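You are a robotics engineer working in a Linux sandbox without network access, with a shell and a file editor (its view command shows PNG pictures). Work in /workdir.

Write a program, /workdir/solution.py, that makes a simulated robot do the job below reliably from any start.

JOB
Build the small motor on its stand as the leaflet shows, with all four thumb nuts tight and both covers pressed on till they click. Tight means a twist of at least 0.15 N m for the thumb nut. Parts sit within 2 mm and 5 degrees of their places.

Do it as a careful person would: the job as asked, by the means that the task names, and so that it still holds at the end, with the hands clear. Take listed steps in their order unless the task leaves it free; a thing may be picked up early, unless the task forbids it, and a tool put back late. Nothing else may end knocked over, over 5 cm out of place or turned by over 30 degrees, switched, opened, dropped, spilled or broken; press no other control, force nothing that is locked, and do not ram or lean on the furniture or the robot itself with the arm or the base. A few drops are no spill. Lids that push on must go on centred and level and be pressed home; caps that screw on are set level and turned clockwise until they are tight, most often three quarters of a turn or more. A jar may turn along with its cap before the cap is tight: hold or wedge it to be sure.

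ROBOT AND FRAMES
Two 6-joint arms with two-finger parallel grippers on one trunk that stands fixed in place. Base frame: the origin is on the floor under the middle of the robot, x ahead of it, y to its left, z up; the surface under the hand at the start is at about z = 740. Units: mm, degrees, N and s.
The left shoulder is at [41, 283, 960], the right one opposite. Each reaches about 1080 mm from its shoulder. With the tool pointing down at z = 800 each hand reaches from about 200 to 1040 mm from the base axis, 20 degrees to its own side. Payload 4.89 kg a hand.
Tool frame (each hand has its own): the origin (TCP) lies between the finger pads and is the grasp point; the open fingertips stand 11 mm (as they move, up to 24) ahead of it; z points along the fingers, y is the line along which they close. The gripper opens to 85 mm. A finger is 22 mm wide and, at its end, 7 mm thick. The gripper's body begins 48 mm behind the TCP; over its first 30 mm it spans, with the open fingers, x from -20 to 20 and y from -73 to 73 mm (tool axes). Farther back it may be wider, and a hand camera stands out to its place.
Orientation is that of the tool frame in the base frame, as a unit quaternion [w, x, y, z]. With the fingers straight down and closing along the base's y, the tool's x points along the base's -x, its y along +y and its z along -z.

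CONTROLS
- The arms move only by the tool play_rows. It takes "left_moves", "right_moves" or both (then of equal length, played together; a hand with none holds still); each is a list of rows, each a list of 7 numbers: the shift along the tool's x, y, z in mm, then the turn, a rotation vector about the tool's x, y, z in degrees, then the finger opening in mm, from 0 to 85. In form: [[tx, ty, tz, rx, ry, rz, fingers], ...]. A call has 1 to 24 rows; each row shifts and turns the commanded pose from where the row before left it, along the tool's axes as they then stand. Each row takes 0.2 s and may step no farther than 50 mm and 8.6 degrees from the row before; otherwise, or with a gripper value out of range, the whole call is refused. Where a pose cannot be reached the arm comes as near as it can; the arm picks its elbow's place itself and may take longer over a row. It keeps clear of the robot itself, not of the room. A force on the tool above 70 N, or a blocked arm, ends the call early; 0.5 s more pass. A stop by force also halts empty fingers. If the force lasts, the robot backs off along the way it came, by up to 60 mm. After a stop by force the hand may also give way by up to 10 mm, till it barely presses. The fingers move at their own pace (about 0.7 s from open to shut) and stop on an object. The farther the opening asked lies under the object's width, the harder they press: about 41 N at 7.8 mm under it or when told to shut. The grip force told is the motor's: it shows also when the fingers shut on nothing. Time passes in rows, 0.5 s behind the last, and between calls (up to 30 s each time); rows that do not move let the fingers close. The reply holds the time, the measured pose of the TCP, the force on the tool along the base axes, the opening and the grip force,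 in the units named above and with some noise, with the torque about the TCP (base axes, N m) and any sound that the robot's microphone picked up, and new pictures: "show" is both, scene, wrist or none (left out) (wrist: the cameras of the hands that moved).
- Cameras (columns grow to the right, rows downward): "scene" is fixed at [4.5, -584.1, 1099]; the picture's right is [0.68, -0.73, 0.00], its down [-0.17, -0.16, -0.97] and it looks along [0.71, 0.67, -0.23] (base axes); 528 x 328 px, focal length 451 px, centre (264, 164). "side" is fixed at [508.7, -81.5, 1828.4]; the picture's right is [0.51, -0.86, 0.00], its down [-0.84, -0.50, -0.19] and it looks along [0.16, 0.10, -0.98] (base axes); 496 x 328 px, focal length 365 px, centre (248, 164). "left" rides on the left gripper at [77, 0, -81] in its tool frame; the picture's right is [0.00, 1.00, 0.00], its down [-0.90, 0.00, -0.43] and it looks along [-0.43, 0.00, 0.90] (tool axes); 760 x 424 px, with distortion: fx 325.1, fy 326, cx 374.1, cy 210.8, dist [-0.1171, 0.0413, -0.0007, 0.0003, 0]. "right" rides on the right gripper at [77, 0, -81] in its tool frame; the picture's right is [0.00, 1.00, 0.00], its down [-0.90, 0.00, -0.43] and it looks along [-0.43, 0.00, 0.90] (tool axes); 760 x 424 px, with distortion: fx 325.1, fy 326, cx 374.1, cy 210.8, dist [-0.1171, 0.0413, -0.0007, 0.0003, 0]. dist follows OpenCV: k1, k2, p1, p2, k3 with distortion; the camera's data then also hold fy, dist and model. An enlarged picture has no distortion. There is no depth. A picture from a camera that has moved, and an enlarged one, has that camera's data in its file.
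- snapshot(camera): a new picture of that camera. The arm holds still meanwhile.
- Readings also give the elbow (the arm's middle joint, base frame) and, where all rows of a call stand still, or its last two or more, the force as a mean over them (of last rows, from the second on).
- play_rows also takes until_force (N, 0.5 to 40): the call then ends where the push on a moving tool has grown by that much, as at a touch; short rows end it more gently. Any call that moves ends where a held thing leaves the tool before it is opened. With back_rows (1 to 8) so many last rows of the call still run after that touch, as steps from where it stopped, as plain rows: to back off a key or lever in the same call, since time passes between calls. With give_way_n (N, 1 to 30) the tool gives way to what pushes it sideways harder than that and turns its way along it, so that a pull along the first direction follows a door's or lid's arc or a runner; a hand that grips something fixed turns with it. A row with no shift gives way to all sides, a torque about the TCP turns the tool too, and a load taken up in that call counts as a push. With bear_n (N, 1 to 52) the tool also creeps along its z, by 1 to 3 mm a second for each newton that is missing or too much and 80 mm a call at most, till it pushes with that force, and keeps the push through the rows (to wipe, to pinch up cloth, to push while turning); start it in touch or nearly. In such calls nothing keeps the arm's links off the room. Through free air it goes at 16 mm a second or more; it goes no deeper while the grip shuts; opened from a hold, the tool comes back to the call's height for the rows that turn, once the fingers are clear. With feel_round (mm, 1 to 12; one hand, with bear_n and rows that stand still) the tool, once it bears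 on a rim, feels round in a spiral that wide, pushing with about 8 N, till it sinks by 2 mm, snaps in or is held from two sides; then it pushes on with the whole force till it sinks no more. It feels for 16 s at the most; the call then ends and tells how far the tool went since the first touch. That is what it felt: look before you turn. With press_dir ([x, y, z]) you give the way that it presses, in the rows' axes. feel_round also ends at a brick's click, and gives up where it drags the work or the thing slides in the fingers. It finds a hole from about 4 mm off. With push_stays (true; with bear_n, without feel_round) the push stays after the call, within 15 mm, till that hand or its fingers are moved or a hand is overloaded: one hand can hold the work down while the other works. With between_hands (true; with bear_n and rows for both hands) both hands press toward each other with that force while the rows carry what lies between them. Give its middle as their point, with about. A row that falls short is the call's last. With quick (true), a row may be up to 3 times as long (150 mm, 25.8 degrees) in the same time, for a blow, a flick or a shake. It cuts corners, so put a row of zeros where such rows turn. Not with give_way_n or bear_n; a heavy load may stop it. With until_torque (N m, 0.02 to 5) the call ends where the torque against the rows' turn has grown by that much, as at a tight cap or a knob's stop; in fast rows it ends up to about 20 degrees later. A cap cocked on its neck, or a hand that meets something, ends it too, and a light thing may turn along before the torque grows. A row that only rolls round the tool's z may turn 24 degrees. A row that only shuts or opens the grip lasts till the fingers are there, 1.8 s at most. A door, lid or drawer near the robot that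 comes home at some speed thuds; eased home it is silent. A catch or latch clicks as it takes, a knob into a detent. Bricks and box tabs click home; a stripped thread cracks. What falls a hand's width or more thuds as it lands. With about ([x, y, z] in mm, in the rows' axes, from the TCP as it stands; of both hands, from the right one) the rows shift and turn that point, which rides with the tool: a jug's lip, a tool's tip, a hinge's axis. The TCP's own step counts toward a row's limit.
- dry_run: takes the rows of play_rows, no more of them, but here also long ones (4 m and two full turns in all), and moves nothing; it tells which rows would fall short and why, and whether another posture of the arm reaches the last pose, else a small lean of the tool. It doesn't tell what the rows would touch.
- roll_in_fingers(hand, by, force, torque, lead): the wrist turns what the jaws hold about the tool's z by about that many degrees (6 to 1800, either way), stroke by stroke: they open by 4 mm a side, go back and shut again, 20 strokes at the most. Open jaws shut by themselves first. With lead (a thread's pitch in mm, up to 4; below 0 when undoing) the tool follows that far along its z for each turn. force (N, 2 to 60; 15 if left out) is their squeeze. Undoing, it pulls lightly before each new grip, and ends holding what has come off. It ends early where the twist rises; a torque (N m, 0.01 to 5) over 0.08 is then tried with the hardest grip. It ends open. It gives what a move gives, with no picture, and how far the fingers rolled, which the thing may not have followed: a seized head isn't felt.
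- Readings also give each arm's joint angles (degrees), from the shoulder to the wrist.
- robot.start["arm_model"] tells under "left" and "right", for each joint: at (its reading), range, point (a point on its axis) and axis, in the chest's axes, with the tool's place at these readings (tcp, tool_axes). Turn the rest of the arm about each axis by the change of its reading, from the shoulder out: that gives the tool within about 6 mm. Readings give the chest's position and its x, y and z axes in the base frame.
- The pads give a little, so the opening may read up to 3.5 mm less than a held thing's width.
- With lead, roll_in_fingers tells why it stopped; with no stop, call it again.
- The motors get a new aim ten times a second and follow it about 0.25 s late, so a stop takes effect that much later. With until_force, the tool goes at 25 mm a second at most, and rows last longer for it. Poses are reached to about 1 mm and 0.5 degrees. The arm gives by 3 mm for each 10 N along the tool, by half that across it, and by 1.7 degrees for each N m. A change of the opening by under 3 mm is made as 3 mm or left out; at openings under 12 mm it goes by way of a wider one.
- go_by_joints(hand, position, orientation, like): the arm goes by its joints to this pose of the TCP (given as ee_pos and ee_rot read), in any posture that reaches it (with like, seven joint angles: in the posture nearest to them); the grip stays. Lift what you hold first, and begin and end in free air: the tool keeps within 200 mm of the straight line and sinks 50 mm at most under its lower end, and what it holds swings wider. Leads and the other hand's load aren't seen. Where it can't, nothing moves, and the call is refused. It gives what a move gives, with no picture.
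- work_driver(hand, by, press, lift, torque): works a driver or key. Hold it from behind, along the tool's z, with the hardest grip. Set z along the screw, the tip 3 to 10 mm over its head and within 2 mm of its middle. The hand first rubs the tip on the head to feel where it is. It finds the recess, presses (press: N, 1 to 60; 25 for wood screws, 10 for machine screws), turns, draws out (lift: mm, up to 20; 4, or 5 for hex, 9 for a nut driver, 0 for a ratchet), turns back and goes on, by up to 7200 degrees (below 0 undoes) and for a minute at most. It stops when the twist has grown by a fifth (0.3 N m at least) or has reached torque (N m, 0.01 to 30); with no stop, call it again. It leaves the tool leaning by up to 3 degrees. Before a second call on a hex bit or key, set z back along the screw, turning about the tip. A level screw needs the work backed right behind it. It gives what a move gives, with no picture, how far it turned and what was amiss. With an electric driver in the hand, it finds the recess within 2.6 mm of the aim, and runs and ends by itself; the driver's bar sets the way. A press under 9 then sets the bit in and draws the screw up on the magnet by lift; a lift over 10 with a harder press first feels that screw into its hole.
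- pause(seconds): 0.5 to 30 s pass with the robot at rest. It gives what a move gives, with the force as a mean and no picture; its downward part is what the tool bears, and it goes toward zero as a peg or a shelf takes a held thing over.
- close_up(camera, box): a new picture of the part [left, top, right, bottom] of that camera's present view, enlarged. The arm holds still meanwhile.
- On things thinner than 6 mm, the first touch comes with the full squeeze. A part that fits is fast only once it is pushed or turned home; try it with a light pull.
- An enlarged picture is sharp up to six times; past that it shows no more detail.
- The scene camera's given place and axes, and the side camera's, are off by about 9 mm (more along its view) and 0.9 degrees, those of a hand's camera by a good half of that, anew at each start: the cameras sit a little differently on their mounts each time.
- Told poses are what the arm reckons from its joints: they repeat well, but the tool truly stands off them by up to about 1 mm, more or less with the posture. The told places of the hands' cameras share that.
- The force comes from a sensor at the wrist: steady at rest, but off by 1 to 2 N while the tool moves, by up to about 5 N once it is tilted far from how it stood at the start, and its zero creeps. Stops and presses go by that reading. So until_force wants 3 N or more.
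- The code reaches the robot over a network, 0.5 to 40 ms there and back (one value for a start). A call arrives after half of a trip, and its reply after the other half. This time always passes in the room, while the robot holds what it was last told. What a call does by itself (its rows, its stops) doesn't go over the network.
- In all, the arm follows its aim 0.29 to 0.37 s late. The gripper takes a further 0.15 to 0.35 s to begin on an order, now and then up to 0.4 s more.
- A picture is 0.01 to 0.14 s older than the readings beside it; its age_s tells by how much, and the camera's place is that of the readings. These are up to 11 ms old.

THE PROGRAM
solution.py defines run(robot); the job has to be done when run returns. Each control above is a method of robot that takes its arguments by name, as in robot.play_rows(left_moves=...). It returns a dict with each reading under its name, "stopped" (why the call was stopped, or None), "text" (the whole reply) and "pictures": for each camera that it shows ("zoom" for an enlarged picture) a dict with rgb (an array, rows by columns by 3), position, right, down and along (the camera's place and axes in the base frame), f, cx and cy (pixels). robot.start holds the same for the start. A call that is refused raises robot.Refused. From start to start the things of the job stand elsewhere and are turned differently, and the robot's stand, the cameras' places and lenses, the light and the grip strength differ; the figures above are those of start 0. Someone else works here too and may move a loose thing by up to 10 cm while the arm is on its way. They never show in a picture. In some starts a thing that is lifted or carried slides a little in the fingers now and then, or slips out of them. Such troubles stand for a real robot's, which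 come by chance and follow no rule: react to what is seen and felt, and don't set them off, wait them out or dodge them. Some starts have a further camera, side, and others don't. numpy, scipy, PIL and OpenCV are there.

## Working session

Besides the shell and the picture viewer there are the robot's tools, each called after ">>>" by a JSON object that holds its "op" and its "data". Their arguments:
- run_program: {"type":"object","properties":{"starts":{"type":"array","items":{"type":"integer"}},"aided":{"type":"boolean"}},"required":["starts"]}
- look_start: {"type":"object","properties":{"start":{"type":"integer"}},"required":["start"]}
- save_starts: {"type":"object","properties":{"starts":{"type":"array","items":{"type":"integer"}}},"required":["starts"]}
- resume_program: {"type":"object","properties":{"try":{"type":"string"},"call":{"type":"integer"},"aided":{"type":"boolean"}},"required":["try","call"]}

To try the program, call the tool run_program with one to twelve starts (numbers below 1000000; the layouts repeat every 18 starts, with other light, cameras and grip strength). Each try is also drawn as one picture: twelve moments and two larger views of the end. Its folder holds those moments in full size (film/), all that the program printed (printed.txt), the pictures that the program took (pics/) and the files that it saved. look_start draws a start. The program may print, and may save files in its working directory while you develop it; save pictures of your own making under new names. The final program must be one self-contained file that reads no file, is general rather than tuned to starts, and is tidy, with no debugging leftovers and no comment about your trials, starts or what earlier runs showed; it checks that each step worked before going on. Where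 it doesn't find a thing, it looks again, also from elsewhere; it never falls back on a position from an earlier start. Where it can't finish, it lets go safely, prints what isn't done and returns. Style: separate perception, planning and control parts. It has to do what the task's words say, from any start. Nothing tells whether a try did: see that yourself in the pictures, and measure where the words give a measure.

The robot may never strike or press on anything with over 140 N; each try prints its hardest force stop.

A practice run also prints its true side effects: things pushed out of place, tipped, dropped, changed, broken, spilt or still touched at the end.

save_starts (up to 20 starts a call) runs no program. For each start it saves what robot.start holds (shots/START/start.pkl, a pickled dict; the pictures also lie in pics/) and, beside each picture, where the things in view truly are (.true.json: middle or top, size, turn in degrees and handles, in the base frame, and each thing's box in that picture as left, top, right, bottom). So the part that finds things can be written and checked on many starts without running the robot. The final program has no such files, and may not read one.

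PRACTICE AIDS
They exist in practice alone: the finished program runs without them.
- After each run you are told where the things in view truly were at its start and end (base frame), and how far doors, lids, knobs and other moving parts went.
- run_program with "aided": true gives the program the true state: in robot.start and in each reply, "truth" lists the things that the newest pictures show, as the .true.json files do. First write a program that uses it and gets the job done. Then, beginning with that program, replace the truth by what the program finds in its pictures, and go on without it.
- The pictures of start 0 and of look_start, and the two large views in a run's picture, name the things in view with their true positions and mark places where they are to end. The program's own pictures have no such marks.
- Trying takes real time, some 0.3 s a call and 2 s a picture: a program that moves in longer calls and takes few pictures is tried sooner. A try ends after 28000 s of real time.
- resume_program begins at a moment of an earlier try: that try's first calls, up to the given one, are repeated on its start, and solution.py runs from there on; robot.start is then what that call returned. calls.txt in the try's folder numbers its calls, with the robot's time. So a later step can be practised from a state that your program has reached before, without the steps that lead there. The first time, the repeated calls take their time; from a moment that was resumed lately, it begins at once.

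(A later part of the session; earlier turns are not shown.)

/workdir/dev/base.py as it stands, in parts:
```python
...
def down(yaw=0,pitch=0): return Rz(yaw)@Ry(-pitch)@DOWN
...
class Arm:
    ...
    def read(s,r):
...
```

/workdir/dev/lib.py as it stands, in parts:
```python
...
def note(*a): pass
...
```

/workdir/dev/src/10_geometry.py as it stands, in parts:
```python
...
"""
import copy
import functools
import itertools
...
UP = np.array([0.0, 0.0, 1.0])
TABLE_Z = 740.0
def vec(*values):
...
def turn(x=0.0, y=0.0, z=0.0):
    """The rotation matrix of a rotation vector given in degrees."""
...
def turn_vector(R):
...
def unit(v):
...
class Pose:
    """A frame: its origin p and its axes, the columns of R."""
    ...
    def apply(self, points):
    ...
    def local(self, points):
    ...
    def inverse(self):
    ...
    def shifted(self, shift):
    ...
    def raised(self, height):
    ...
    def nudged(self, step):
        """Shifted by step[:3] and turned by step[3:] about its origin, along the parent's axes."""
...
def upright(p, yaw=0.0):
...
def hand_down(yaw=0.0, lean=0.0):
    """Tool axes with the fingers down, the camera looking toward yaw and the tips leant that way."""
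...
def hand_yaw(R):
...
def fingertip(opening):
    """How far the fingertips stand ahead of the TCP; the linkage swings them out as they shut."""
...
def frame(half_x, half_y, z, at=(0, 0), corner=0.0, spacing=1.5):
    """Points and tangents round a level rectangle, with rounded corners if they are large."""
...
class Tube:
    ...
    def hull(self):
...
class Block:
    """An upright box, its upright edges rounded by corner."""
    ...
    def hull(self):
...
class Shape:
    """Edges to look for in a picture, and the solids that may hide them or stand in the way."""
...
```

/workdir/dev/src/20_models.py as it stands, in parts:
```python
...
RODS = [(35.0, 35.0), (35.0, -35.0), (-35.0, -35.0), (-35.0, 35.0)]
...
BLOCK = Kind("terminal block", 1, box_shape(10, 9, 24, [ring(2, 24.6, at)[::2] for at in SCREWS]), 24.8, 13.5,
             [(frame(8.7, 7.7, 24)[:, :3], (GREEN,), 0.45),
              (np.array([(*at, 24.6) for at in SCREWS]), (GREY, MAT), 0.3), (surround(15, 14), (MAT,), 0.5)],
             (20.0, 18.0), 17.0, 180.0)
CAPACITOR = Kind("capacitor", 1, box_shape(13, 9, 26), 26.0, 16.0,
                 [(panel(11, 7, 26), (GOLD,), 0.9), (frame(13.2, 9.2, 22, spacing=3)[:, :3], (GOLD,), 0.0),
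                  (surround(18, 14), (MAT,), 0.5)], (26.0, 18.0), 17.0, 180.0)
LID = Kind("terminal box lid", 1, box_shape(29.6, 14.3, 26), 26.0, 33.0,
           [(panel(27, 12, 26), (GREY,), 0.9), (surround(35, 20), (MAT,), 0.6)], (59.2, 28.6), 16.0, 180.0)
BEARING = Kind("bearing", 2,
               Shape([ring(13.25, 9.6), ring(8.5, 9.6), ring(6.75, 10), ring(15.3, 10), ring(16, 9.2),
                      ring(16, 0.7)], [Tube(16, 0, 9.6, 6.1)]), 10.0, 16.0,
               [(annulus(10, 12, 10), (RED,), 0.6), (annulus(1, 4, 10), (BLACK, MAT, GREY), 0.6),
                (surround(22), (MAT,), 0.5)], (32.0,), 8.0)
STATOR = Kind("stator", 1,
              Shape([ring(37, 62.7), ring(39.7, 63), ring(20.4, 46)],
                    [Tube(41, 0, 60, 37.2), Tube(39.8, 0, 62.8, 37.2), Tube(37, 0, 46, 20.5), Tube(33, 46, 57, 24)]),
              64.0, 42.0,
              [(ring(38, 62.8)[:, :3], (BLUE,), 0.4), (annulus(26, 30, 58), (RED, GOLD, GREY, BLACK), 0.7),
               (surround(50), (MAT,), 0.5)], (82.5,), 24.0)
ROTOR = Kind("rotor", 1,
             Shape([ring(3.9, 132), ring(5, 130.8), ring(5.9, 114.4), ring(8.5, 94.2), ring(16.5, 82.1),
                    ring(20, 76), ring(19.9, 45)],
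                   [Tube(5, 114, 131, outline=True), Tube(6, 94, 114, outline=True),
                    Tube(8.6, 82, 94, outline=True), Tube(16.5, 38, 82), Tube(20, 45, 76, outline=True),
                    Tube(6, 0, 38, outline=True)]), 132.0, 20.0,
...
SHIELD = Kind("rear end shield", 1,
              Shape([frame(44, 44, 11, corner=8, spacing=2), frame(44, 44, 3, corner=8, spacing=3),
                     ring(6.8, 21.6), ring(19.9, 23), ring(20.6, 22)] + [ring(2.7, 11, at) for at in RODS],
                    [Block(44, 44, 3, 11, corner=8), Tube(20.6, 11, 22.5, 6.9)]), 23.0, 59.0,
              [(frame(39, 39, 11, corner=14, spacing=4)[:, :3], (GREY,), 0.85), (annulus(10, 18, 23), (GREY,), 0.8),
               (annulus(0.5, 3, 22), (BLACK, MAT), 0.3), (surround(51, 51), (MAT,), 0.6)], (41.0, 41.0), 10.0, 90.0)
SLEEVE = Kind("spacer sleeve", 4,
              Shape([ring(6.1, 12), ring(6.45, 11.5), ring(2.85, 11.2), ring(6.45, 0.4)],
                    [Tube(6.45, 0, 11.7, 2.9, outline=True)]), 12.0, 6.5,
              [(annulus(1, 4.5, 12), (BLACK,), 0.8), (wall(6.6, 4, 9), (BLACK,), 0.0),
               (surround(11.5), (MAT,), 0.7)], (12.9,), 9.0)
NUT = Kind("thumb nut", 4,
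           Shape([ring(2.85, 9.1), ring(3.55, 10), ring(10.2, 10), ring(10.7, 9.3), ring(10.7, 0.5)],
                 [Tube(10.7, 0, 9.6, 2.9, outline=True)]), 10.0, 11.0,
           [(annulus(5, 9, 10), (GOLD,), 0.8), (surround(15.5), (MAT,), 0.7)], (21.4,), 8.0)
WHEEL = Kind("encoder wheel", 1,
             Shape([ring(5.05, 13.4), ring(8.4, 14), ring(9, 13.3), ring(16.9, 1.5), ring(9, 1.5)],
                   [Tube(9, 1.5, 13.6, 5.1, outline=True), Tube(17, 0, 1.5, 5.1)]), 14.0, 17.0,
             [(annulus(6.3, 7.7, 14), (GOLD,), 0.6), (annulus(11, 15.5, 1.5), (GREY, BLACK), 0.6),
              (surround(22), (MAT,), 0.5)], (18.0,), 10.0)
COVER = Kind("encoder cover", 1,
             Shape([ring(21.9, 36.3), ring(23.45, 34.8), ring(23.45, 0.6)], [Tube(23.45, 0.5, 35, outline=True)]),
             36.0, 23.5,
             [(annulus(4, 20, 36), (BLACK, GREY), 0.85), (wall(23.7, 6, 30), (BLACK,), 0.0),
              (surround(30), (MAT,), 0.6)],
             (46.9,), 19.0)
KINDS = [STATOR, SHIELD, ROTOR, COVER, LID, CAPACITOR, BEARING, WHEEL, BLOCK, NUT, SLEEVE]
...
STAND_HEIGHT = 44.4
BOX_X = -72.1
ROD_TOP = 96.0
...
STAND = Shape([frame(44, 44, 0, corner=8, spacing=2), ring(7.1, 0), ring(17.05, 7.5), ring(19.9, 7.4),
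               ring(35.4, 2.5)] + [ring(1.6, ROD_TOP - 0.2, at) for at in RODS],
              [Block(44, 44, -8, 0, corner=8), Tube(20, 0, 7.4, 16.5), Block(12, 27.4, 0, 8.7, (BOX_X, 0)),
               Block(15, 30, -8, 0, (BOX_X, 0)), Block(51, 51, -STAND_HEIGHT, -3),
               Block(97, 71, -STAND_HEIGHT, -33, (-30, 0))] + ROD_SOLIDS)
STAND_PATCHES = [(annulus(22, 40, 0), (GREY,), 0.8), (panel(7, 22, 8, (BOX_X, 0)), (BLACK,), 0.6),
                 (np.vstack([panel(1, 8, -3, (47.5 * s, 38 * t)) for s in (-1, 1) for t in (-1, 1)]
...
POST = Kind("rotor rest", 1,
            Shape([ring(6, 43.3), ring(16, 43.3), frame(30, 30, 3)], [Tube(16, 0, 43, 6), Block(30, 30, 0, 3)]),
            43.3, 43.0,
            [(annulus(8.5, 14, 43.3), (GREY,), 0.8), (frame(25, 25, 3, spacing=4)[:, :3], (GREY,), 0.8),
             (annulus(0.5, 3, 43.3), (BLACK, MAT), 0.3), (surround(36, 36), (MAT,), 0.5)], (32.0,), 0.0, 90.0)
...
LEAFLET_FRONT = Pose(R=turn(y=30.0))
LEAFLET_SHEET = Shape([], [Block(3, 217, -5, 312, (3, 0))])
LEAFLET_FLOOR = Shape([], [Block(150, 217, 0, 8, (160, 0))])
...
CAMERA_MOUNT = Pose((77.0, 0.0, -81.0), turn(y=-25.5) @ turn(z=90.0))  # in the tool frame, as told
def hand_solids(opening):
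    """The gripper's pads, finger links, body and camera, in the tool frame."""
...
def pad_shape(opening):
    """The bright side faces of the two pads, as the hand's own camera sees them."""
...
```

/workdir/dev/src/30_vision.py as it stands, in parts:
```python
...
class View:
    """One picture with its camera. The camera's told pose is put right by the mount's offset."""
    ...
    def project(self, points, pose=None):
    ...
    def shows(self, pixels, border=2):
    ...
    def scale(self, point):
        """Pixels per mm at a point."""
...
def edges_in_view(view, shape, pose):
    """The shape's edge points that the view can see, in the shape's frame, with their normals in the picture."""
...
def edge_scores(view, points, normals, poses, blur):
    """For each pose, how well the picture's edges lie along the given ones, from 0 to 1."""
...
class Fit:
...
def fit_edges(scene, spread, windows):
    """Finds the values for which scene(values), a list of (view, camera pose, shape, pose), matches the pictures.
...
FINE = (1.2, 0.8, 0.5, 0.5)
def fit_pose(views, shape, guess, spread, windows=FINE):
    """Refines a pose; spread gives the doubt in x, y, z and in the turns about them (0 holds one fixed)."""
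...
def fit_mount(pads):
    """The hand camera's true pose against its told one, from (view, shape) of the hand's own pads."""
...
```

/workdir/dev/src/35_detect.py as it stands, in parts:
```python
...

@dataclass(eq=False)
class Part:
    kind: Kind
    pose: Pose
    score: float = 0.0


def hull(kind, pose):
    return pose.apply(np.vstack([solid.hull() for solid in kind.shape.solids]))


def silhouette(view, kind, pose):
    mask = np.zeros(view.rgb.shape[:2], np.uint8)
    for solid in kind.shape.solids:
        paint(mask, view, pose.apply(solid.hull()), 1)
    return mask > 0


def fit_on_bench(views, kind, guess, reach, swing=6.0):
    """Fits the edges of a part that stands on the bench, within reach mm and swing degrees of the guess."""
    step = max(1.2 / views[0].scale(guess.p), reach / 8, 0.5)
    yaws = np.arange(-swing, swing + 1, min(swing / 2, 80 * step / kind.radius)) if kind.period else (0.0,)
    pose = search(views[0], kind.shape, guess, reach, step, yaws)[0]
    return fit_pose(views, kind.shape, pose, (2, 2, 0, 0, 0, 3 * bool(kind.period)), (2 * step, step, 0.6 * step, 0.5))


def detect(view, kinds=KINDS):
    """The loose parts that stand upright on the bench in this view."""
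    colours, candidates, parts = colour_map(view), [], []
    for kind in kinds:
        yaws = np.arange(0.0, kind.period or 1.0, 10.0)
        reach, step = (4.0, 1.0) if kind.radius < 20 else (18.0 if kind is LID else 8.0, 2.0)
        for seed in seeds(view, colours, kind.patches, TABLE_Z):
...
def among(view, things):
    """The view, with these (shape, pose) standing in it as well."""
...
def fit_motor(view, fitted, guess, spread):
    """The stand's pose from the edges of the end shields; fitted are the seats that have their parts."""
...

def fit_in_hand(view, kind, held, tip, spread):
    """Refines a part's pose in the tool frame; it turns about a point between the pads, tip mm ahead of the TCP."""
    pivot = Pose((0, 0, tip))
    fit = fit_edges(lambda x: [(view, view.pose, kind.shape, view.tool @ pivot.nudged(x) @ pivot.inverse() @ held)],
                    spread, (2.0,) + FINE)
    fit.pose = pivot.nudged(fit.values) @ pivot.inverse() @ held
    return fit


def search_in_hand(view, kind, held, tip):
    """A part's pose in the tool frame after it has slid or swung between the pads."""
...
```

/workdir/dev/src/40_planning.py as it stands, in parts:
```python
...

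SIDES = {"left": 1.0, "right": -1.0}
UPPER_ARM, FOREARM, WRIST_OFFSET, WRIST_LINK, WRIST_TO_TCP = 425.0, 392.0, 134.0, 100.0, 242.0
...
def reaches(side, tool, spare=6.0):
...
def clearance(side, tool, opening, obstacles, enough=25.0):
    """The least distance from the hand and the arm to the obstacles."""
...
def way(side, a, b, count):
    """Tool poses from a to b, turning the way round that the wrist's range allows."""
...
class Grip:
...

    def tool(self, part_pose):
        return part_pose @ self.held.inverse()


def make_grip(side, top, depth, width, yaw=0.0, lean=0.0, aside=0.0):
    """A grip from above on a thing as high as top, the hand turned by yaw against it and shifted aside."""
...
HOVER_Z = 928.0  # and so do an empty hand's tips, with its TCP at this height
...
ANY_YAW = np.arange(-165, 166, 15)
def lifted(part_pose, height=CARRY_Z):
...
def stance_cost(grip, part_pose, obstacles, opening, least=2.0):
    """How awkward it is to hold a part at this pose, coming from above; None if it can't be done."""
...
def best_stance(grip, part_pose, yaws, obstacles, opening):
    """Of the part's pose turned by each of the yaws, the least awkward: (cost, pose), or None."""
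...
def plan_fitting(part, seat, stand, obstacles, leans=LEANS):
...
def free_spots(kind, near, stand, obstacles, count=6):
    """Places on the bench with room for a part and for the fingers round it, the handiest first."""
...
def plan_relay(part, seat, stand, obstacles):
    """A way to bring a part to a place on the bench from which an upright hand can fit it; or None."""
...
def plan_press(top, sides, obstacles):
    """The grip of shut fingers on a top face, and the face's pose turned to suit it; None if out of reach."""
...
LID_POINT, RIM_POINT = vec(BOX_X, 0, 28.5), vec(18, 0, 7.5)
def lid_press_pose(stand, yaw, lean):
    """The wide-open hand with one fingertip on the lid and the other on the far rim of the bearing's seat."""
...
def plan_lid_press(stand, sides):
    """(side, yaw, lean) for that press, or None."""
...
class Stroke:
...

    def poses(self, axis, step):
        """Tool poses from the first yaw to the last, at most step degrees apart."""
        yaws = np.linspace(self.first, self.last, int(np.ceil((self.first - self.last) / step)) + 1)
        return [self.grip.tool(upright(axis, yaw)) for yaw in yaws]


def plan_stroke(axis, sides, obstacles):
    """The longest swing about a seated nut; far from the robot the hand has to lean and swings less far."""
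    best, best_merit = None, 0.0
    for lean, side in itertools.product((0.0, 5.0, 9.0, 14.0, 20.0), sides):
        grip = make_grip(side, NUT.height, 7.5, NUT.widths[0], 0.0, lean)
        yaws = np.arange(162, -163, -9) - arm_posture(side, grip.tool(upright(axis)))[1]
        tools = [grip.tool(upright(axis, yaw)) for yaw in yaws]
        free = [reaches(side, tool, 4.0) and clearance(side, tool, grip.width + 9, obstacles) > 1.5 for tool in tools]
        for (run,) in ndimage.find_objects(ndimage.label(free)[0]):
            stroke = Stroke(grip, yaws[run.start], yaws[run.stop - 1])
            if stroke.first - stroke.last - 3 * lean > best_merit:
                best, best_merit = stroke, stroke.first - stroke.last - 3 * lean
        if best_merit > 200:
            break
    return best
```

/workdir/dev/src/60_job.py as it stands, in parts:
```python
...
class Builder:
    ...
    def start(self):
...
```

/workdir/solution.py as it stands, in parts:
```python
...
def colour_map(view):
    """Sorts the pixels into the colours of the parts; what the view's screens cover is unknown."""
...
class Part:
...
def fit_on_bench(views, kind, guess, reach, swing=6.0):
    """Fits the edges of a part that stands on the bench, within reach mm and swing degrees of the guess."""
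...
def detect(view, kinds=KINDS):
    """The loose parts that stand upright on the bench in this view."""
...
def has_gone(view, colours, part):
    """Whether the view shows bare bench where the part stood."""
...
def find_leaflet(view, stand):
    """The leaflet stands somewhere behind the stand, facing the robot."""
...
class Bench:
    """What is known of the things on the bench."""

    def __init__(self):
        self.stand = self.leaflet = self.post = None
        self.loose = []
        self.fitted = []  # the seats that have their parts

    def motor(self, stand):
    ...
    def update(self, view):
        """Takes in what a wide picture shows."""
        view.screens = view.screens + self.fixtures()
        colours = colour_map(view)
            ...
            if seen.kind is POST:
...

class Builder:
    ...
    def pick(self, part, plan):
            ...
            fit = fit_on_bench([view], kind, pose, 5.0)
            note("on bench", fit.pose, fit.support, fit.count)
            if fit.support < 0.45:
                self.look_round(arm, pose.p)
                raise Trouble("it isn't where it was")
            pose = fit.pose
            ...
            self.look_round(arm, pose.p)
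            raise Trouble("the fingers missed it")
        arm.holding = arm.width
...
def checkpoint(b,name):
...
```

```bash
cd /workdir; cat > dev/src/50_control.py <<'E'

# =================================================================================================
# Control: one arm with its gripper and camera
# =================================================================================================

STILL = np.zeros(6)
TIGHT = 0.24  # N m; the twist that the nuts are given


class Trouble(Exception):
    """A step went wrong in a way that may be put right."""


@dataclass
class Load:
    """A part in the fingers."""
    kind: Kind
    grip: Grip
    source: Pose  # where it was taken from
    gripped: Pose  # its pose in the tool frame when it was gripped, or when it last slid
    support: float  # how well its edges matched the picture then


class Arm:
    def __init__(self, robot, side):
        self.robot, self.side = robot, side
        self.lens = robot.start["pictures"][side]
        self.mount = Pose()  # the camera's true pose against its told one
        self.bias = np.zeros(3)  # the TCP as the camera's data tell it, against the arm's reading
        self.stand = None  # the stand as this arm sees it
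        self.load = None
        self.snaps = 0  # how many snaps were heard
        self.chance = np.random.default_rng(0)
        self.take(robot.start)
        self.opening = min(self.width, 85.0)
        self.view(self.lens)

    def take(self, reply):
        w, x, y, z = reply[f"{self.side}_ee_rot"]
        self.reading = Pose(reply[f"{self.side}_ee_pos"], Rotation.from_quat([x, y, z, w]).as_matrix())
        self.force = vec(*reply[f"{self.side}_ft_force"])
        self.torque = vec(*reply[f"{self.side}_wrist_torque"])
        self.width = reply[f"{self.side}_width"]
        self.snaps += any(sound in reply["text"].partition("heard:")[2] for sound in ("snap", "click"))
        return reply

    @property
    def tool(self):
        return self.reading.shifted(self.bias)

    def above(self, tool):
        return self.tool.p[2] - tool.p[2]

    # ---- moving

    def play(self, rows, **options):
        """Plays rows of shift, turn and perhaps opening; returns why they were stopped, or None."""
        for first in range(0, len(rows), 24):
            moves = [[float(v) for v in (*row, self.opening)[:7]] for row in rows[first:first + 24]]
            stopped = self.take(self.robot.play_rows(**{f"{self.side}_moves": moves}, **options))["stopped"]
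            if self.load and (self.width < self.load.grip.width - 6 or "left the tool" in (stopped or "")):
                self.load = None
                raise Trouble("it slipped out of the fingers")
            if stopped:
                return stopped
        return None

    def wait(self, rows=2, **options):
        return self.play([STILL] * rows, **options)

    def move(self, *targets, step=45.0, rest=1, **options):
        """Moves the tool through free air straight from target to target, by at most step mm a row."""
        here, rows = self.tool, []
        for target in targets:
            distance = np.linalg.norm(target.p - here.p)
            for pose in way(self.side, here, target, lambda swing: int(max(distance / step, swing / 8.4)) + 1):
                rows.append(row_between(here, pose))
                here = pose
        stopped = self.play(rows + [STILL] * rest, **options)
        if stopped and np.linalg.norm(self.tool.p - here.p) > 2.5:
            raise Trouble("something was in the way")

    def shift(self, shift, step=45.0, **options):
        """Shifts the commanded pose along the base axes, whatever the tool bears against."""
        count = int(np.linalg.norm(shift) / step) + 1
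        return self.play([np.concatenate([self.tool.R.T @ shift / count, np.zeros(3)])] * count, **options)

    def descend(self, target, clear):
        """Goes down to a target, and feels its way over the last so many mm."""
        if self.above(target) > clear + 10:
            self.move(target.raised(clear), step=30, rest=0)
        self.move(target, step=5, until_force=8)

    def rise(self):
        if self.tool.p[2] < HOVER_Z - 3:
            self.shift(UP * (HOVER_Z - self.tool.p[2]), 30)

    def settle(self, target, within=0.35, tries=6):
        """The joints move in small steps, so the tool is nudged until it happens to stand close enough."""
        for k in range(tries):
            miss = target.p - self.tool.p
            twist = turn_vector(self.tool.R.T @ target.R)
            if np.linalg.norm(miss) > 6 or np.linalg.norm(twist) > 4:
                raise Trouble("the arm doesn't get there")
            if np.hypot(*miss[:2]) < within and abs(miss[2]) < 1.0 and np.linalg.norm(twist) < 0.4:
                return
            gain, dither = (1.0, 0.0) if k == 0 else (0.6, 0.06)
            twist = gain * twist + dither * self.chance.normal(size=3)
            self.play([np.concatenate([gain * self.tool.R.T @ miss, twist])])

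    def set_opening(self, opening, rest=0):
        self.opening, self.load = float(np.clip(opening, 0, 85)), None
        self.wait(1 + rest)

    # ---- working by feel

    def lower(self, distance, step, force):
        """Goes straight down; returns whether it met something with that force."""
        return self.shift(-UP * distance, step, until_force=force) is not None

    def slide_home(self, tool, seat, feel_round):
        """Lowers the load from over its seat's entry, pushing a little harder where it catches; is it home?"""
        forces = list(seat.pushes)
        floor = seat.rest - (5 if seat.firm else 0)
        for height, step in ((max(seat.entry - 3, floor), 1.5), (seat.rest + 3, 4.0), (floor, 1.5)):
            while self.above(tool) > height + 0.8 and self.lower(self.above(tool) - height, step, forces[0]):
                note("   touch", forces[0], self.tool.p - tool.p, self.force)
                if self.above(tool) < seat.rest + seat.slack:
                    return self.above(tool) > seat.rest - 3
                if len(forces) > 1:
                    forces.pop(0)
                elif feel_round:
                    feel_round = False
                    self.wait(3, bear_n=8, feel_round=3, press_dir=[float(v) for v in -self.tool.R[2]])
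                    note("   felt round", self.tool.p - tool.p, self.force)
                else:
                    return False
            note("   stage", height, self.tool.p - tool.p, self.force)
        return not seat.firm and self.above(tool) < seat.rest + seat.slack

    def press(self, limit, through=None):
        """Presses straight down, harder step by step, till something snaps or the push has reached the limit.

        Where two fingertips bear apart, the hand rolls so that their push goes through the given point.
        """
        free_force, free_torque, snaps, steps = self.force, self.torque, self.snaps, [STILL]
        R = self.tool.R
        self.lower(18, 1.5, 4)
        for _ in range(16):
            force, torque = self.force - free_force, self.torque - free_torque
            note("   press", force, torque, self.tool.p, self.snaps - snaps)
            if self.snaps > snaps or force[2] > limit - 2:
                break
            push = UP * min(max(force[2], 0) + 11, limit)
            roll = 0.0 if through is None else 1.6 * (torque - np.cross(through - self.tool.p, push) / 1000) @ R[:, 0]
            steps.append(vec(*R.T @ ((force - push) * (0.12, 0.12, 0.36)), np.clip(roll, -2, 2), 0, 0))
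            self.play(steps[-1:])
        lowest = self.tool
        self.play([-np.sum(steps, 0) / 3] * 3)
        return lowest

    # ---- looking

    def view(self, picture):
        view = View(picture, self.mount)
        view.tool = view.told @ CAMERA_MOUNT.inverse()
        view.screens = [(Shape([], hand_solids(self.width)[:8]), view.tool)]
        self.bias = view.tool.p - self.reading.p
        return view

    def snapshot(self):
        return self.view(self.robot.snapshot(camera=self.side)["pictures"][self.side])

    def close_up(self, box):
        return self.view(self.robot.close_up(camera=self.side, box=[int(v) for v in box])["pictures"]["zoom"])

    def overview(self):
        return self.close_up((140, 0, 620, 268))

    def look_at(self, points, margin=6.0):
        """An enlarged picture that shows these points and so many mm around them."""
        view = View(self.lens)
        view.pose = self.tool @ CAMERA_MOUNT @ self.mount
        pixels, size = view.project(points), vec(*view.rgb.shape[1::-1])
        low, high = pixels.min(0), pixels.max(0)
        share = np.clip(((high - low + 2 * margin * view.scale(np.mean(points, 0))) / size).max(), 1 / 5.5, 0.95)
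        corner = np.clip((low + high - share * size) / 2, 0, size - share * size)
        return self.close_up([*corner, *(corner + share * size)])
E
python - <<'E'
import re
p='/workdir/dev/src/40_planning.py'; s=open(p).read()
a=s.index('@dataclass(eq=False)\nclass Seat'); b=s.index('SIDES = {')
s=s[:a]+'''@dataclass(eq=False)
class Seat:
    """A part's place in the stand's frame."""
    kind: Kind
    at: tuple
    entry: float  # how far above its place the part first meets the motor
    rest: float = 0.0  # how far above its place the fingers leave it
    firm: bool = True  # whether it is lowered till it bears; a push on the terminal box tips the loose shield
    pushes: tuple = (4.0, 8.0, 14.0)  # the forces tried in turn where it catches
    slack: float = 2.2  # how far short of its rest it may stay
    depth: float = np.inf  # how far below its top there is room for the fingertips
    yaw: float = 0.0

    def pose(self, stand, yaw=0.0):
        return stand @ upright(self.at, self.yaw + yaw)


CROSSWISE = [RODS[k] for k in (0, 2, 1, 3)]
SEATS = [Seat(BLOCK, (BOX_X, -14.3, -3.5), 12.3, 1.5, False, (3.0, 5.0), depth=11.0, yaw=-90.0),
         Seat(CAPACITOR, (BOX_X, 11.5, -3.5), 12.3, 1.5, False, (3.0, 5.0), depth=12.0, yaw=-90.0),
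         Seat(LID, (BOX_X, 0, 0.5), 10.0, 4.5, False, (3.0,), slack=5.0, yaw=-90.0),
         Seat(BEARING, (0, 0, 0), 7.5, 3.8, False, slack=1.5, depth=5.0),
         Seat(STATOR, (0, 0, 0), 3.0, slack=1.3),
         Seat(ROTOR, (0, 0, -30), 42.0),
         Seat(BEARING, (0, 0, 64.3), 38.0),
         Seat(SHIELD, (0, 0, 60.6), 32.5, pushes=(4.0, 6.0)),
         *[Seat(SLEEVE, (*at, 71.6), 24.5) for at in CROSSWISE],
         *[Seat(NUT, (*at, 83.6), 12.5, 4.4) for at in CROSSWISE],
         Seat(WHEEL, (0, 0, 84.5), 18.0),
         Seat(COVER, (0, 0, 71.6), 12.5, 2.5)]

'''+s[b:]
a=s.index('@dataclass\nclass Grip')
s=s[:a]+'''def row_between(a, b):
    """The row that takes the tool from pose a to pose b."""
    return np.concatenate([a.local(b.p), turn_vector(a.R.T @ b.R)]).round(4)


'''+s[a:]
a=s.index('    def poses(self, axis, step):'); b=s.index('def plan_stroke')
s=s[:a]+'''    def rows(self, angle, step):
        """Rows that swing the hand clockwise by an angle, at most step degrees each; a mere roll may go faster."""
        count = int(np.ceil(abs(angle) / min(step, 8.4 if self.grip.lean else 24.0)))
        return [row_between(*(self.grip.tool(upright((0, 0, 0), yaw)) for yaw in (0.0, -angle / count)))] * count


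'''+s[b:]
open(p,'w').write(s)
p='/workdir/dev/src/35_detect.py'; s=open(p).read()
a=s.index('def fit_in_hand')
s=s[:a]+'''def fit_seated(view, kind, place, highest):
    """Fits a part that should stand at this place, or straight above it."""
    points, normals = edges_in_view(view, kind.shape, place)
    if len(points) < 12:
        return Fit(np.zeros(6), 0.0, 0, place)
    poses = [place.raised(height) for height in np.arange(-2.0, highest, 0.5)]
    guess = poses[edge_scores(view, points, normals, poses, 0.3).argmax()]
    return fit_pose([view], kind.shape, guess, (0.3, 0.3, 1.5, 0, 0, 1.5 * bool(kind.period)))


'''+s[a:]
open(p,'w').write(s)
E
```

```text
(no output)
```

```bash
cd /workdir; cat > dev/src/60_job.py <<'E'

# =================================================================================================
# The job
# =================================================================================================

class Bench:
    """What is known of the things on the bench."""

    def __init__(self):
        self.stand = self.leaflet = self.post = None
        self.loose = []
        self.fitted = []  # the seats that have their parts

    def motor(self, stand, without=None):
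        return [(STAND, stand)] + [(seat.kind.shape, seat.pose(stand)) for seat in self.fitted if seat is not without]

    def fixtures(self, without=None):
        things = self.motor(self.stand, without)
        if self.leaflet:
            things += [(LEAFLET_SHEET, self.leaflet @ LEAFLET_FRONT), (LEAFLET_FLOOR, self.leaflet)]
        return things + ([(POST.shape, self.post)] if self.post else [])

    def obstacles(self, without=None):
        return self.fixtures(without) + [(part.kind.shape, part.pose) for part in self.loose if part is not without]

    def wanted(self, kind):
        return kind.count - sum(seat.kind is kind for seat in self.fitted)

    def likeliest(self, kind):
        """The loose parts of a kind, no more of them than there can be."""
        return sorted((part for part in self.loose if part.kind is kind), key=lambda p: -p.score)[:self.wanted(kind)]

    def missing(self):
        return [kind for kind in KINDS if len(self.likeliest(kind)) < self.wanted(kind)]

    def update(self, view):
        """Takes in what a wide picture shows."""
        view = among(view, self.fixtures())
        colours = colour_map(view)
        self.loose = [part for part in self.loose if not has_gone(view, colours, part)]
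        for seen in detect(view, [kind for kind in KINDS if self.wanted(kind)] + [POST] * (self.post is None)):
            known = [p for p in self.loose if np.linalg.norm((p.pose.p - seen.pose.p)[:2]) < 6 + p.kind.radius / 2]
            if seen.kind is POST:
                self.post = seen.pose
            elif known and known[0].kind is seen.kind:
                known[0].pose, known[0].score = seen.pose, max(seen.score, known[0].score)
            elif not known or seen.score > known[0].score:
                self.loose = [p for p in self.loose if p not in known] + [seen]


LOOKOUTS = [(-30, 140, 35), (-30, -140, -35), (-30, -420, 35), (-30, 420, -35), (-220, -150, 0), (-220, 150, 0),
            (130, -280, -35), (130, 280, 35), (-220, -440, -35), (-220, 440, 35), (130, -520, 0), (130, 520, 0),
            (-20, 200, -80), (-20, -200, 80), (-100, 0, 0)]  # x and y from the stand, and the hand's yaw
NUDGES = [(0, 0), (0, 0), (0.8, 0), (-0.8, 0), (0, 0.8), (0, -0.8)]  # aims tried in turn for a part that catches


class Builder:
    def __init__(self, robot):
        self.arms = {side: Arm(robot, side) for side in SIDES}
        self.arm = self.arms["left"]  # the one at work
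        self.bench = Bench()

    # ---- getting about

    def park(self, arm):
        home = Pose((560, 640 * SIDES[arm.side], 1000), hand_down())
        if np.linalg.norm(arm.tool.p - home.p) > 30:
            arm.rise()
            arm.move(home, rest=0)

    def travel(self, side, target, opening=None):
        """Sets an empty hand to work at a pose at a safe height, with the other one out of the way."""
        for other in self.arms.values():
            if other.side != side:
                self.park(other)
        self.arm = self.arms[side]
        self.arm.rise()
        self.arm.opening = self.arm.opening if opening is None else opening
        self.arm.move(target)
        return self.arm

    def hover(self, side, tool, opening):
        return self.travel(side, tool.raised(max(HOVER_Z - tool.p[2], 15)), opening)

    def look_from(self, side, spot, height, yaw=0.0):
        """Brings a hand as near to this place as it may go."""
        place, shoulder = vec(*spot[:2], height), vec(60, 420 * SIDES[side], height)
        for back, lean in itertools.product(range(0, 600, 20), (0.0, 8.0)):
            tool = Pose(place + back * unit(shoulder - place), hand_down(yaw, lean))
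            if reaches(side, tool, 10) and clearance(side, tool, 85, self.bench.fixtures()) > 20:
                return self.travel(side, tool, 85.0)
        raise Trouble("there is no place to look from")

    def sides(self):
        """The hand at work first."""
        return sorted(SIDES, key=lambda side: side != self.arm.side)

    # ---- getting to know the bench

    def find_stand(self):
        bench, found = self.bench, [find_stand(arm.view(arm.lens)) for arm in self.arms.values()]
        for spot in [(720, 100), (800, -50), (800, 250), (600, 100)]:
            if max(score for score, _ in found) < 0.85:
                arm = self.travel("left", Pose((*spot, 1060), hand_down(0, 8)))
                found.append(find_stand(arm.snapshot()))
        score, bench.stand = max(found, key=lambda f: f[0])
        note("stand", score, bench.stand)
        if score < 0.7:
            raise Trouble("the stand isn't to be seen")

    def calibrate(self, arm):
        """Finds how the camera truly sits on the hand, from its own pads and the stand; and so the stand."""
        pads, views, guess = [], [], self.bench.stand
        for opening in (85.0, 12.0):
            if abs(arm.width - opening) > 1:
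                arm.set_opening(opening, rest=2)
            view = arm.close_up((190, 205, 570, 417))
            view.screens = []
            pads.append((view, pad_shape(arm.width)))
        arm.mount = fit_mount(pads)
        for yaw in (30 * SIDES[arm.side], -30 * SIDES[arm.side]):
            self.look_from(arm.side, guess.p + (10, 0, 0), 950, yaw)
            views.append(arm.look_at(guess.apply(MOTOR_BOUNDS), 8))
        arm.mount, arm.stand, support = fit_mount_and_stand(pads, views, arm.mount, guess)
        note("joint", arm.side, arm.mount, support, arm.stand)
        return support

    def get_ready(self):
        """Finds the stand, the cameras' true places, the leaflet and the loose parts."""
        bench, views = self.bench, []
        self.find_stand()
        for side, dy in (("right", -270), ("left", 290)):
            own = [self.look_from(side, bench.stand.p + (dx, dy, 0), 1060).overview() for dx in (-130, 70)]
            if not any(self.calibrate(self.arm) > 0.6 for _ in range(3)):
                raise Trouble("the stand isn't seen clearly")
            for view in own:
                view.pose = view.told @ self.arm.mount
            views += own
        bench.stand = self.arm.stand
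        views.append(self.look_from("left", bench.stand.p + (70, 0, 0), 1060).overview())
        score, bench.leaflet = find_leaflet(self.arm.snapshot(), bench.stand)
        note("leaflet", score, bench.stand.local(bench.leaflet.p), bench.leaflet.yaw)
        views.append(self.look_from("left", bench.stand.p + (-130, 0, 0), 1060).overview())
        for view in reversed(views):
            bench.update(view)
        self.search([(bench.stand.p + (x, y, 0), yaw) for x, y, yaw in LOOKOUTS[:8]])
        note("post", bench.post, "parts", [(p.kind, p.pose.p[:2].round(), p.score) for p in bench.loose])

    def look_round(self, spot, yaw=0.0):
        aside = spot[1] - self.bench.stand.p[1]
        side = self.arm.side if abs(aside) < 160 else "left" if aside > 0 else "right"
        self.bench.update(self.look_from(side, spot, 1030, yaw).overview())
        note("looked", spot[:2], "missing", self.bench.missing(), "near", [(p.kind, p.pose.p[:2].round(), p.score) for p in self.bench.loose if np.linalg.norm((p.pose.p - spot)[:2]) < 150])

    def search(self, lookouts):
        """Looks from one place after another till every part is accounted for."""
        for spot, yaw in lookouts:
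            if self.bench.missing():
                self.look_round(spot, yaw)

    def search_near(self, spot, count):
        lookouts = [(self.bench.stand.p + (x, y, 0), yaw) for x, y, yaw in LOOKOUTS]
        self.search(sorted(lookouts, key=lambda lookout: np.linalg.norm((lookout[0] - spot)[:2]))[:count])

    # ---- close looks

    def see_motor(self, otherwise):
        """The stand's frame as the front end shield now lies in it, seen from where the hand is."""
        arm = self.arm
        view = arm.look_at(arm.stand.apply(MOTOR_BOUNDS), 8)
        if arm.load:
            view = among(view, [(arm.load.kind.shape, view.tool @ arm.load.grip.held)])
        fit = fit_motor(view, self.bench.fitted, arm.stand, (1, 1, 0.5, 0, 0, 0.3))
        note(" motor", fit.values, fit.support, fit.count)
        return fit.pose if fit.count > 100 and fit.support > 0.5 else otherwise

    def see_load(self, thorough=False):
        """Finds the held part's pose in the fingers anew; returns whether it has slid or swung there."""
        arm, load = self.arm, self.arm.load
        view = arm.look_at(hull(load.kind, arm.tool @ load.gripped), 10)
        spread = (0.5, 0.3, 0.3, 0.3, 0.3, 1.0 * bool(load.kind.period))
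        fit = fit_in_hand(view, load.kind, load.gripped, load.grip.pivot, spread)
        note(" load", fit.values, fit.support, fit.count)
        load.grip.held = fit.pose
        if thorough or fit.support < 0.8 * load.support or np.linalg.norm(fit.values[:3]) > 0.8:
            wide = search_in_hand(view, load.kind, load.gripped, load.grip.pivot)
            note(" load, wide", load.gripped.inverse() @ wide.pose, wide.support, wide.count)
            if wide.support > fit.support + 0.08:
                load.grip.held, load.gripped, load.support = wide.pose, wide.pose, wide.support
                return True
        return False

    def see_seated(self, seat):
        """How far above its place a part stands on the motor; None if it isn't seen there."""
        stand = self.see_motor(self.arm.stand)
        place = seat.pose(stand)
        view = among(self.arm.look_at(hull(seat.kind, place), 12), self.bench.motor(stand, without=seat))
        fit = fit_seated(view, seat.kind, place, seat.entry)
        note(" seated", fit.pose.p - place.p, fit.values[5], fit.support, fit.count)
        return fit.pose.p[2] - place.p[2] if fit.support > 0.3 else None

    # ---- taking a part and putting it down

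    def choose(self, seat):
        """The plan for the handiest part, and whether it only brings that part nearer."""
        bench = self.bench
        if not bench.likeliest(seat.kind):
            self.search_near(self.arm.tool.p, len(LOOKOUTS))
        parts = bench.likeliest(seat.kind)
        plans = [plan_fitting(part, seat, bench.stand, bench.obstacles(part)) for part in parts]
        best = min(filter(None, plans), key=lambda plan: plan.cost, default=None)
        for part in parts if best is None or best.cost > 45 else ():
            relay = plan_relay(part, seat, bench.stand, bench.obstacles(part))
            if relay and (best is None or relay.cost < best.cost):
                return relay, True
        if best is None:
            raise Trouble("no hand can take it" if parts else "it isn't to be found")
        return best, False

    def pick(self, plan):
        grip, kind, bench = plan.grip, plan.part.kind, self.bench
        note("plan", kind, grip.side, "lean", grip.lean, "width", grip.width, grip.tool(plan.source), grip.tool(plan.goal), plan.cost)
        arm = self.hover(grip.side, grip.tool(plan.source).raised(grip.depth + 6), grip.opening)
        bench.loose.remove(plan.part)
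        pose = Pose((*plan.source.p[:2], arm.stand.p[2] - STAND_HEIGHT), plan.source.R)
        for margin, reach, least in ((30, 5.0, 0.4), (12, 2.0, 0.3)):
            fit = fit_on_bench([among(arm.look_at(hull(kind, pose), margin), bench.obstacles())], kind, pose, reach)
            note(" on bench", fit.pose, fit.support, fit.count)
            if fit.support < least:
                raise Trouble("it isn't where it was")
            pose, over = fit.pose, grip.tool(fit.pose).raised(grip.depth + 6)
            if arm.above(over) > 3:
                arm.descend(over, max(75 - kind.height, 20))
        if grip.opening - grip.width < 6:
            arm.settle(over)
        arm.move(grip.tool(pose), step=5, rest=0, until_force=6)
        arm.set_opening(0)
        note(" shut", arm.width, arm.force, arm.tool.p - grip.tool(pose).p)
        if abs(arm.width - grip.width) > 3.5:
            arm.set_opening(grip.opening)
            raise Trouble("the fingers missed it")
        held = arm.tool.inverse() @ pose
        held.p[1] = 0
        view = arm.look_at(hull(kind, arm.tool @ held), 10)
        fit = fit_in_hand(view, kind, held, grip.pivot, (1, 0.3, 0.4, 0, 0, 1.5 * bool(kind.period)))
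        note(" gripped", fit.values, fit.support, fit.count)
        grip.held = fit.pose
        arm.load = Load(kind, grip, pose, fit.pose, fit.support)

    def carry(self, goal):
        """Lifts the load over all that stands about and brings it above the goal."""
        arm, grip = self.arm, self.arm.load.grip
        arm.move(*[grip.tool(lifted(pose)) for pose in (arm.tool @ grip.held, goal)], step=30)
        return self.see_load()

    def let_go(self):
        self.arm.set_opening(self.arm.width + 8)
        self.arm.rise()

    def set_down(self, goal):
        """Stands the load on the bench."""
        arm, load = self.arm, self.arm.load
        goal = Pose((*goal.p[:2], arm.stand.p[2] - STAND_HEIGHT), goal.R)
        self.carry(goal)
        tool = load.grip.tool(goal)
        arm.descend(tool.raised(6), 70)
        arm.lower(12, 1.5, 4)
        note(" set down", arm.tool.p - tool.p)
        if arm.above(tool) > 4:
            raise Trouble("something was in the way")
        self.bench.loose.append(Part(load.kind, upright((*goal.p[:2], TABLE_Z), goal.yaw), 1.0))
        self.let_go()

    def put_away(self):
        """Frees the hand: the rotor goes back into its rest, any other part to a free place on the bench."""
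        arm, load, bench = self.arm, self.arm.load, self.bench
        spots = [] if load.kind is ROTOR else free_spots(load.kind, arm.tool.p, bench.stand, bench.obstacles())
        for spot in spots + [load.source]:
            stance = best_stance(load.grip, spot, ANY_YAW, bench.obstacles(), load.grip.opening)
            if arm.load and (stance or spot is load.source):
                with contextlib.suppress(Trouble):
                    self.set_down(stance[1] if stance else spot)

    # ---- fitting a part

    def put_in(self, seat, yaw):
        """Brings the load to its seat and feels it home."""
        arm, grip, stand = self.arm, self.arm.load.grip, self.arm.stand
        slid = self.carry(seat.pose(stand, yaw))
        for attempt, nudge in enumerate(NUDGES):
            if slid and stance_cost(grip, seat.pose(self.bench.stand, yaw).raised(seat.rest), self.bench.obstacles(),
                                    min(grip.width + 8, 85), least=0.5) is None:
                raise Trouble("it has slid in the fingers")
            if attempt == 0:
                stand = self.see_motor(stand)
            arm.descend(grip.tool(seat.pose(stand, yaw)).raised(seat.entry + 10), 25)
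            slid = self.see_load(thorough=attempt > 0)
            stand = self.see_motor(stand)
            tool = grip.tool(seat.pose(stand, yaw)).shifted((*nudge, 0))
            checkpoint(self, "over " + seat.kind.name)
            arm.move(tool.raised(seat.entry + 2.5), step=6, rest=0, until_force=6)
            arm.settle(tool.raised(seat.entry + 2.5))
            note(" above", arm.tool.p - tool.p, arm.force)
            if arm.slide_home(tool, seat, feel_round=seat.firm and attempt > 0):
                return
            arm.shift(UP * (seat.entry + 10 - arm.above(tool)), 8)
        raise Trouble("it doesn't go home")

    def place(self, seat):
        while True:
            plan, relay = self.choose(seat)
            self.pick(plan)
            if not relay:
                break
            self.set_down(plan.goal)
        self.put_in(seat, plan.goal.yaw - seat.pose(self.bench.stand).yaw)
        self.bench.fitted.append(seat)
        self.let_go()
        self.see_seated(seat)

    def press_on(self, seat, limit):
        """Presses on a part's top with shut fingers; returns how far above its place it went."""
        bench = self.bench
        plan = plan_press(seat.pose(bench.stand).raised(seat.kind.height), self.sides(), bench.obstacles(seat))
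        if plan is None:
            raise Trouble("no hand can press on it")
        grip, top = plan
        arm = self.hover(grip.side, grip.tool(top).raised(8), 0.0)
        tool = grip.tool(top.shifted(self.see_motor(arm.stand).p - bench.stand.p))
        arm.descend(tool.raised(seat.rest + 6), 15)
        height = arm.press(limit).p[2] - tool.p[2]
        note(" pressed to", height)
        arm.rise()
        return height

    def press_lid(self):
        """One finger presses the lid on while the other holds the loose end shield down."""
        plan = plan_lid_press(self.bench.stand, self.sides())
        if plan is None:
            raise Trouble("no hand can press on it")
        side, yaw, lean = plan
        stand = self.arms[side].stand
        tool = lid_press_pose(stand, yaw, lean)
        arm = self.hover(side, tool, 85.0)
        note(" shield", fit_motor(arm.look_at(stand.apply(MOTOR_BOUNDS), 8), self.bench.fitted, stand, (3, 1, 2, 1, 4, 1)))
        arm.descend(tool.raised(10), 15)
        note(" pressed to", arm.press(66, stand.apply(0.66 * LID_POINT + 0.34 * RIM_POINT)).p - tool.p)
        arm.rise()
        note(" shield", fit_motor(arm.look_at(stand.apply(MOTOR_BOUNDS), 8), self.bench.fitted, stand, (3, 1, 2, 1, 4, 1)))

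    def snap_on(self, seat):
        snaps = sum(arm.snaps for arm in self.arms.values())
        self.press_lid() if seat.kind is LID else self.press_on(seat, 55)
        height = self.see_seated(seat)
        if sum(arm.snaps for arm in self.arms.values()) == snaps and (height is None or height > 0.8):
            raise Trouble("it didn't click")

    def over_nut(self, seat):
        """Brings open fingers round a nut, at the beginning of their swing."""
        bench = self.bench
        stroke = plan_stroke(seat.pose(bench.stand).p, self.sides(), bench.obstacles(seat))
        if stroke is None:
            raise Trouble("no hand can turn it")
        note(" stroke", stroke.grip.side, stroke.grip.lean, stroke.first, stroke.last)
        arm = self.arms[stroke.grip.side]
        self.hover(arm.side, stroke.grip.tool(upright(seat.pose(arm.stand).p, stroke.first)).raised(12), stroke.grip.width + 9)
        tool = stroke.grip.tool(upright(seat.pose(self.see_motor(arm.stand)).p, stroke.first))
        arm.move(tool.raised(14), step=10, rest=0)
        arm.move(tool, step=5, rest=0, until_force=6)
        arm.settle(tool, 0.3, 10)
        return stroke, tool

    def secure(self, seat):
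        """Does what a part needs once it lies in its place."""
        if seat.kind in (LID, COVER):
            self.snap_on(seat)
        elif seat.kind is NUT:
            self.tighten(seat)
        elif seat.kind is BEARING and not seat.firm and self.press_on(seat, 15) > 2:
            raise Trouble("it sticks")

    # ---- the whole job

    def recover(self):
        """After a trouble: frees the hand and looks at how things now stand."""
        arm, spot = self.arm, self.arm.tool.p
        if arm.load:
            self.put_away()
        else:
            arm.rise()
            self.look_round(spot)
            self.search_near(spot, 4)

    def persist(self, step, seat, tries):
        """Does a step, and again after a trouble."""
        for left in reversed(range(tries)):
            try:
                if self.arm.load:
                    raise Trouble("the hand isn't free")
                return step(seat)
            except Trouble as trouble:
                note("TROUBLE", seat.kind, trouble)
                checkpoint(self, "trouble")
                with contextlib.suppress(Trouble):
                    self.recover()
                if not left:
                    raise Trouble(f"{seat.kind.name}: {trouble}")

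    def build(self):
        self.get_ready()
        checkpoint(self, "ready")
        for seat in SEATS:
            self.persist(self.place, seat, 7)
            self.persist(self.secure, seat, 3)
            checkpoint(self, "done " + seat.kind.name)


def run(robot):
    builder = Builder(robot)
    try:
        builder.build()
        print("The motor is built.")
    except (Trouble, robot.Refused) as trouble:
        left = [seat.kind.name for seat in SEATS if seat not in builder.bench.fitted]
        print(f"Stopped at {trouble}. Not fitted: {', '.join(left) or 'none'}.")
    for arm in builder.arms.values():
        with contextlib.suppress(Trouble, robot.Refused):
            builder.park(arm)
E
python - <<'E'
p='/workdir/dev/src/10_geometry.py'; s=open(p).read()
s=s.replace('import copy\n','import contextlib\nimport copy\n'); open(p,'w').write(s)
p='/workdir/dev/src/20_models.py'; s=open(p).read()
s=s.replace('STAND_PATCHES = [','MOTOR_BOUNDS = Block(48, 48, -5, ROD_TOP).hull()\nSTAND_PATCHES = ['); open(p,'w').write(s)
p='/workdir/dev/src/30_vision.py'; s=open(p).read()
s+='''

def fit_mount_and_stand(pads, views, mount, guess):
    """The camera's mount and the stand's pose together, from the pads and from views of the bare stand."""
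    stand = search(views[0], STAND, guess, 16, 2, (-4, -2, 0, 2, 4))[0]
    fit = fit_edges(lambda x: [(v, v.told @ mount.nudged(x), s, v.tool) for v, s in pads]
                    + [(v, v.told @ mount.nudged(x), STAND, stand.nudged(x[6:])) for v in views],
                    (1, 1, 1, 0.5, 0.5, 0.5, 3, 3, 2, 0, 0, 2), (3.0, 2.0) + FINE)
    return mount.nudged(fit.values), stand.nudged(fit.values[6:]), fit.support
'''
open(p,'w').write(s)
p='/workdir/dev/src/40_planning.py'; s=open(p).read()
s=s.replace('''    def tool(self, part_pose):
        return part_pose @ self.held.inverse()
''','''    @property
    def pivot(self):
        """How far ahead of the TCP the middle of the pads' hold lies."""
        return fingertip(self.width) - self.depth / 2

    def tool(self, part_pose):
        return part_pose @ self.held.inverse()
''')
open(p,'w').write(s)
E
cat > dev/x4.py <<'E'
def main(b):
    # nut experiment, from 016_start10 call 242
    bench=b.bench; arm=b.arm
    arm.mount=Pose((0.05,4.46,-1.24),turn(-0.23,-0.32,0.16)); arm.stand=bench.stand=upright((700.12,49.21,783.22),-0.05)
    arm.opening=0.0
    arm.snapshot()
    bench.fitted=SEATS[3:12]; seat=SEATS[12]
    grip=make_grip('left',10,8,21.4); goal=upright(seat.pose(arm.stand).p,hand_yaw(arm.tool.R))
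    grip.held=Pose(grip.held.p+(-0.56-0.35,0,-0.4),grip.held.R)
    view=arm.look_at(hull(NUT,arm.tool@grip.held),10)
    fit=fit_in_hand(view,NUT,grip.held,grip.pivot,(1,.3,.2,0,0,0)); note('gripped',fit.values,fit.support); grip.held=fit.pose
    arm.load=Load(NUT,grip,goal,fit.pose,fit.support)
    b.see_load(True)
    tool=grip.tool(seat.pose(b.see_motor(arm.stand),goal.yaw))
    arm.move(tool.raised(15),step=6,rest=0); arm.settle(tool.raised(15))
    note('home',arm.slide_home(tool,seat,False))
    bench.fitted.append(seat); b.let_go(); b.see_seated(seat)
    stroke,tool=b.over_nut(seat)
    span=stroke.first-stroke.last; shut,wide=stroke.grip.width-3,stroke.grip.width+9
    def st(*a): note(*a,'t',arm.tool.p-tool.p,hand_yaw(arm.tool.R),'F',arm.force,'M',arm.torque,'w',arm.width)
    def height():
        place=seat.pose(arm.stand); v=arm.look_at(hull(NUT,place.raised(2)),10); f=fit_seated(v,NUT,place,7); note('nut at',f.pose.p-place.p,f.support)
    def back(angle):
        arm.opening=wide; arm.play([STILL]+stroke.rows(-angle,24)+[vec(0,0,0,0,0,0,shut)]); arm.opening=shut
    st('start'); height(); arm.set_opening(shut); st('shut')
    turned=0
    for k in range(5):
        if k<2:
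            for j in range(3): s=arm.play(stroke.rows(span/3,24),until_torque=0.12); st('third',k,s)
        else: s=arm.play(stroke.rows(span,24),until_torque=0.12); st('stroke',k,s)
        turned+=span; height(); back(span); st('back')
    at=0; step=24
    for k in range(70):
        if at+step>span: back(at); at=0; st('back')
        arm.play(stroke.rows(step,24)); at+=step; turned+=step; st('step',turned)
        if abs(arm.torque[2])>0.05:
            if step>3: n=0
            step=3; n+=1
            if abs(arm.torque[2])>0.45 or n>22: break
    arm.wait(3); st('rest'); height()
    back(at); st('back')
    s=arm.play(stroke.rows(60,4),until_torque=0.24); st('retighten slow',s)
    arm.set_opening(wide); arm.set_opening(shut)
    s=arm.play(stroke.rows(96,24),until_torque=0.12); st('retighten fast',s)
    arm.set_opening(wide); arm.rise(); b.see_seated(seat)
E
python dev/build.py x4; cat runs/017_start10/calls.txt | tail -3; python -m pyflakes solution.py 2>/dev/null | head
```

```text
302 559.5 s play_rows
303 560.6 s play_rows
304 560.6 s close_up
```

```bash
cd /workdir; cat >> dev/x4.py <<'E'
_run=run
def run(robot):
    s=dict(robot.pause(seconds=0.5)); s['pictures']={c:robot.snapshot(camera=c)['pictures'][c] for c in SIDES}
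    class R:
        start=s; Refused=robot.Refused
        def __getattr__(self,n): return getattr(robot,n)
    _run(R())
E
python dev/build.py x4
```

```text
(no output)
```

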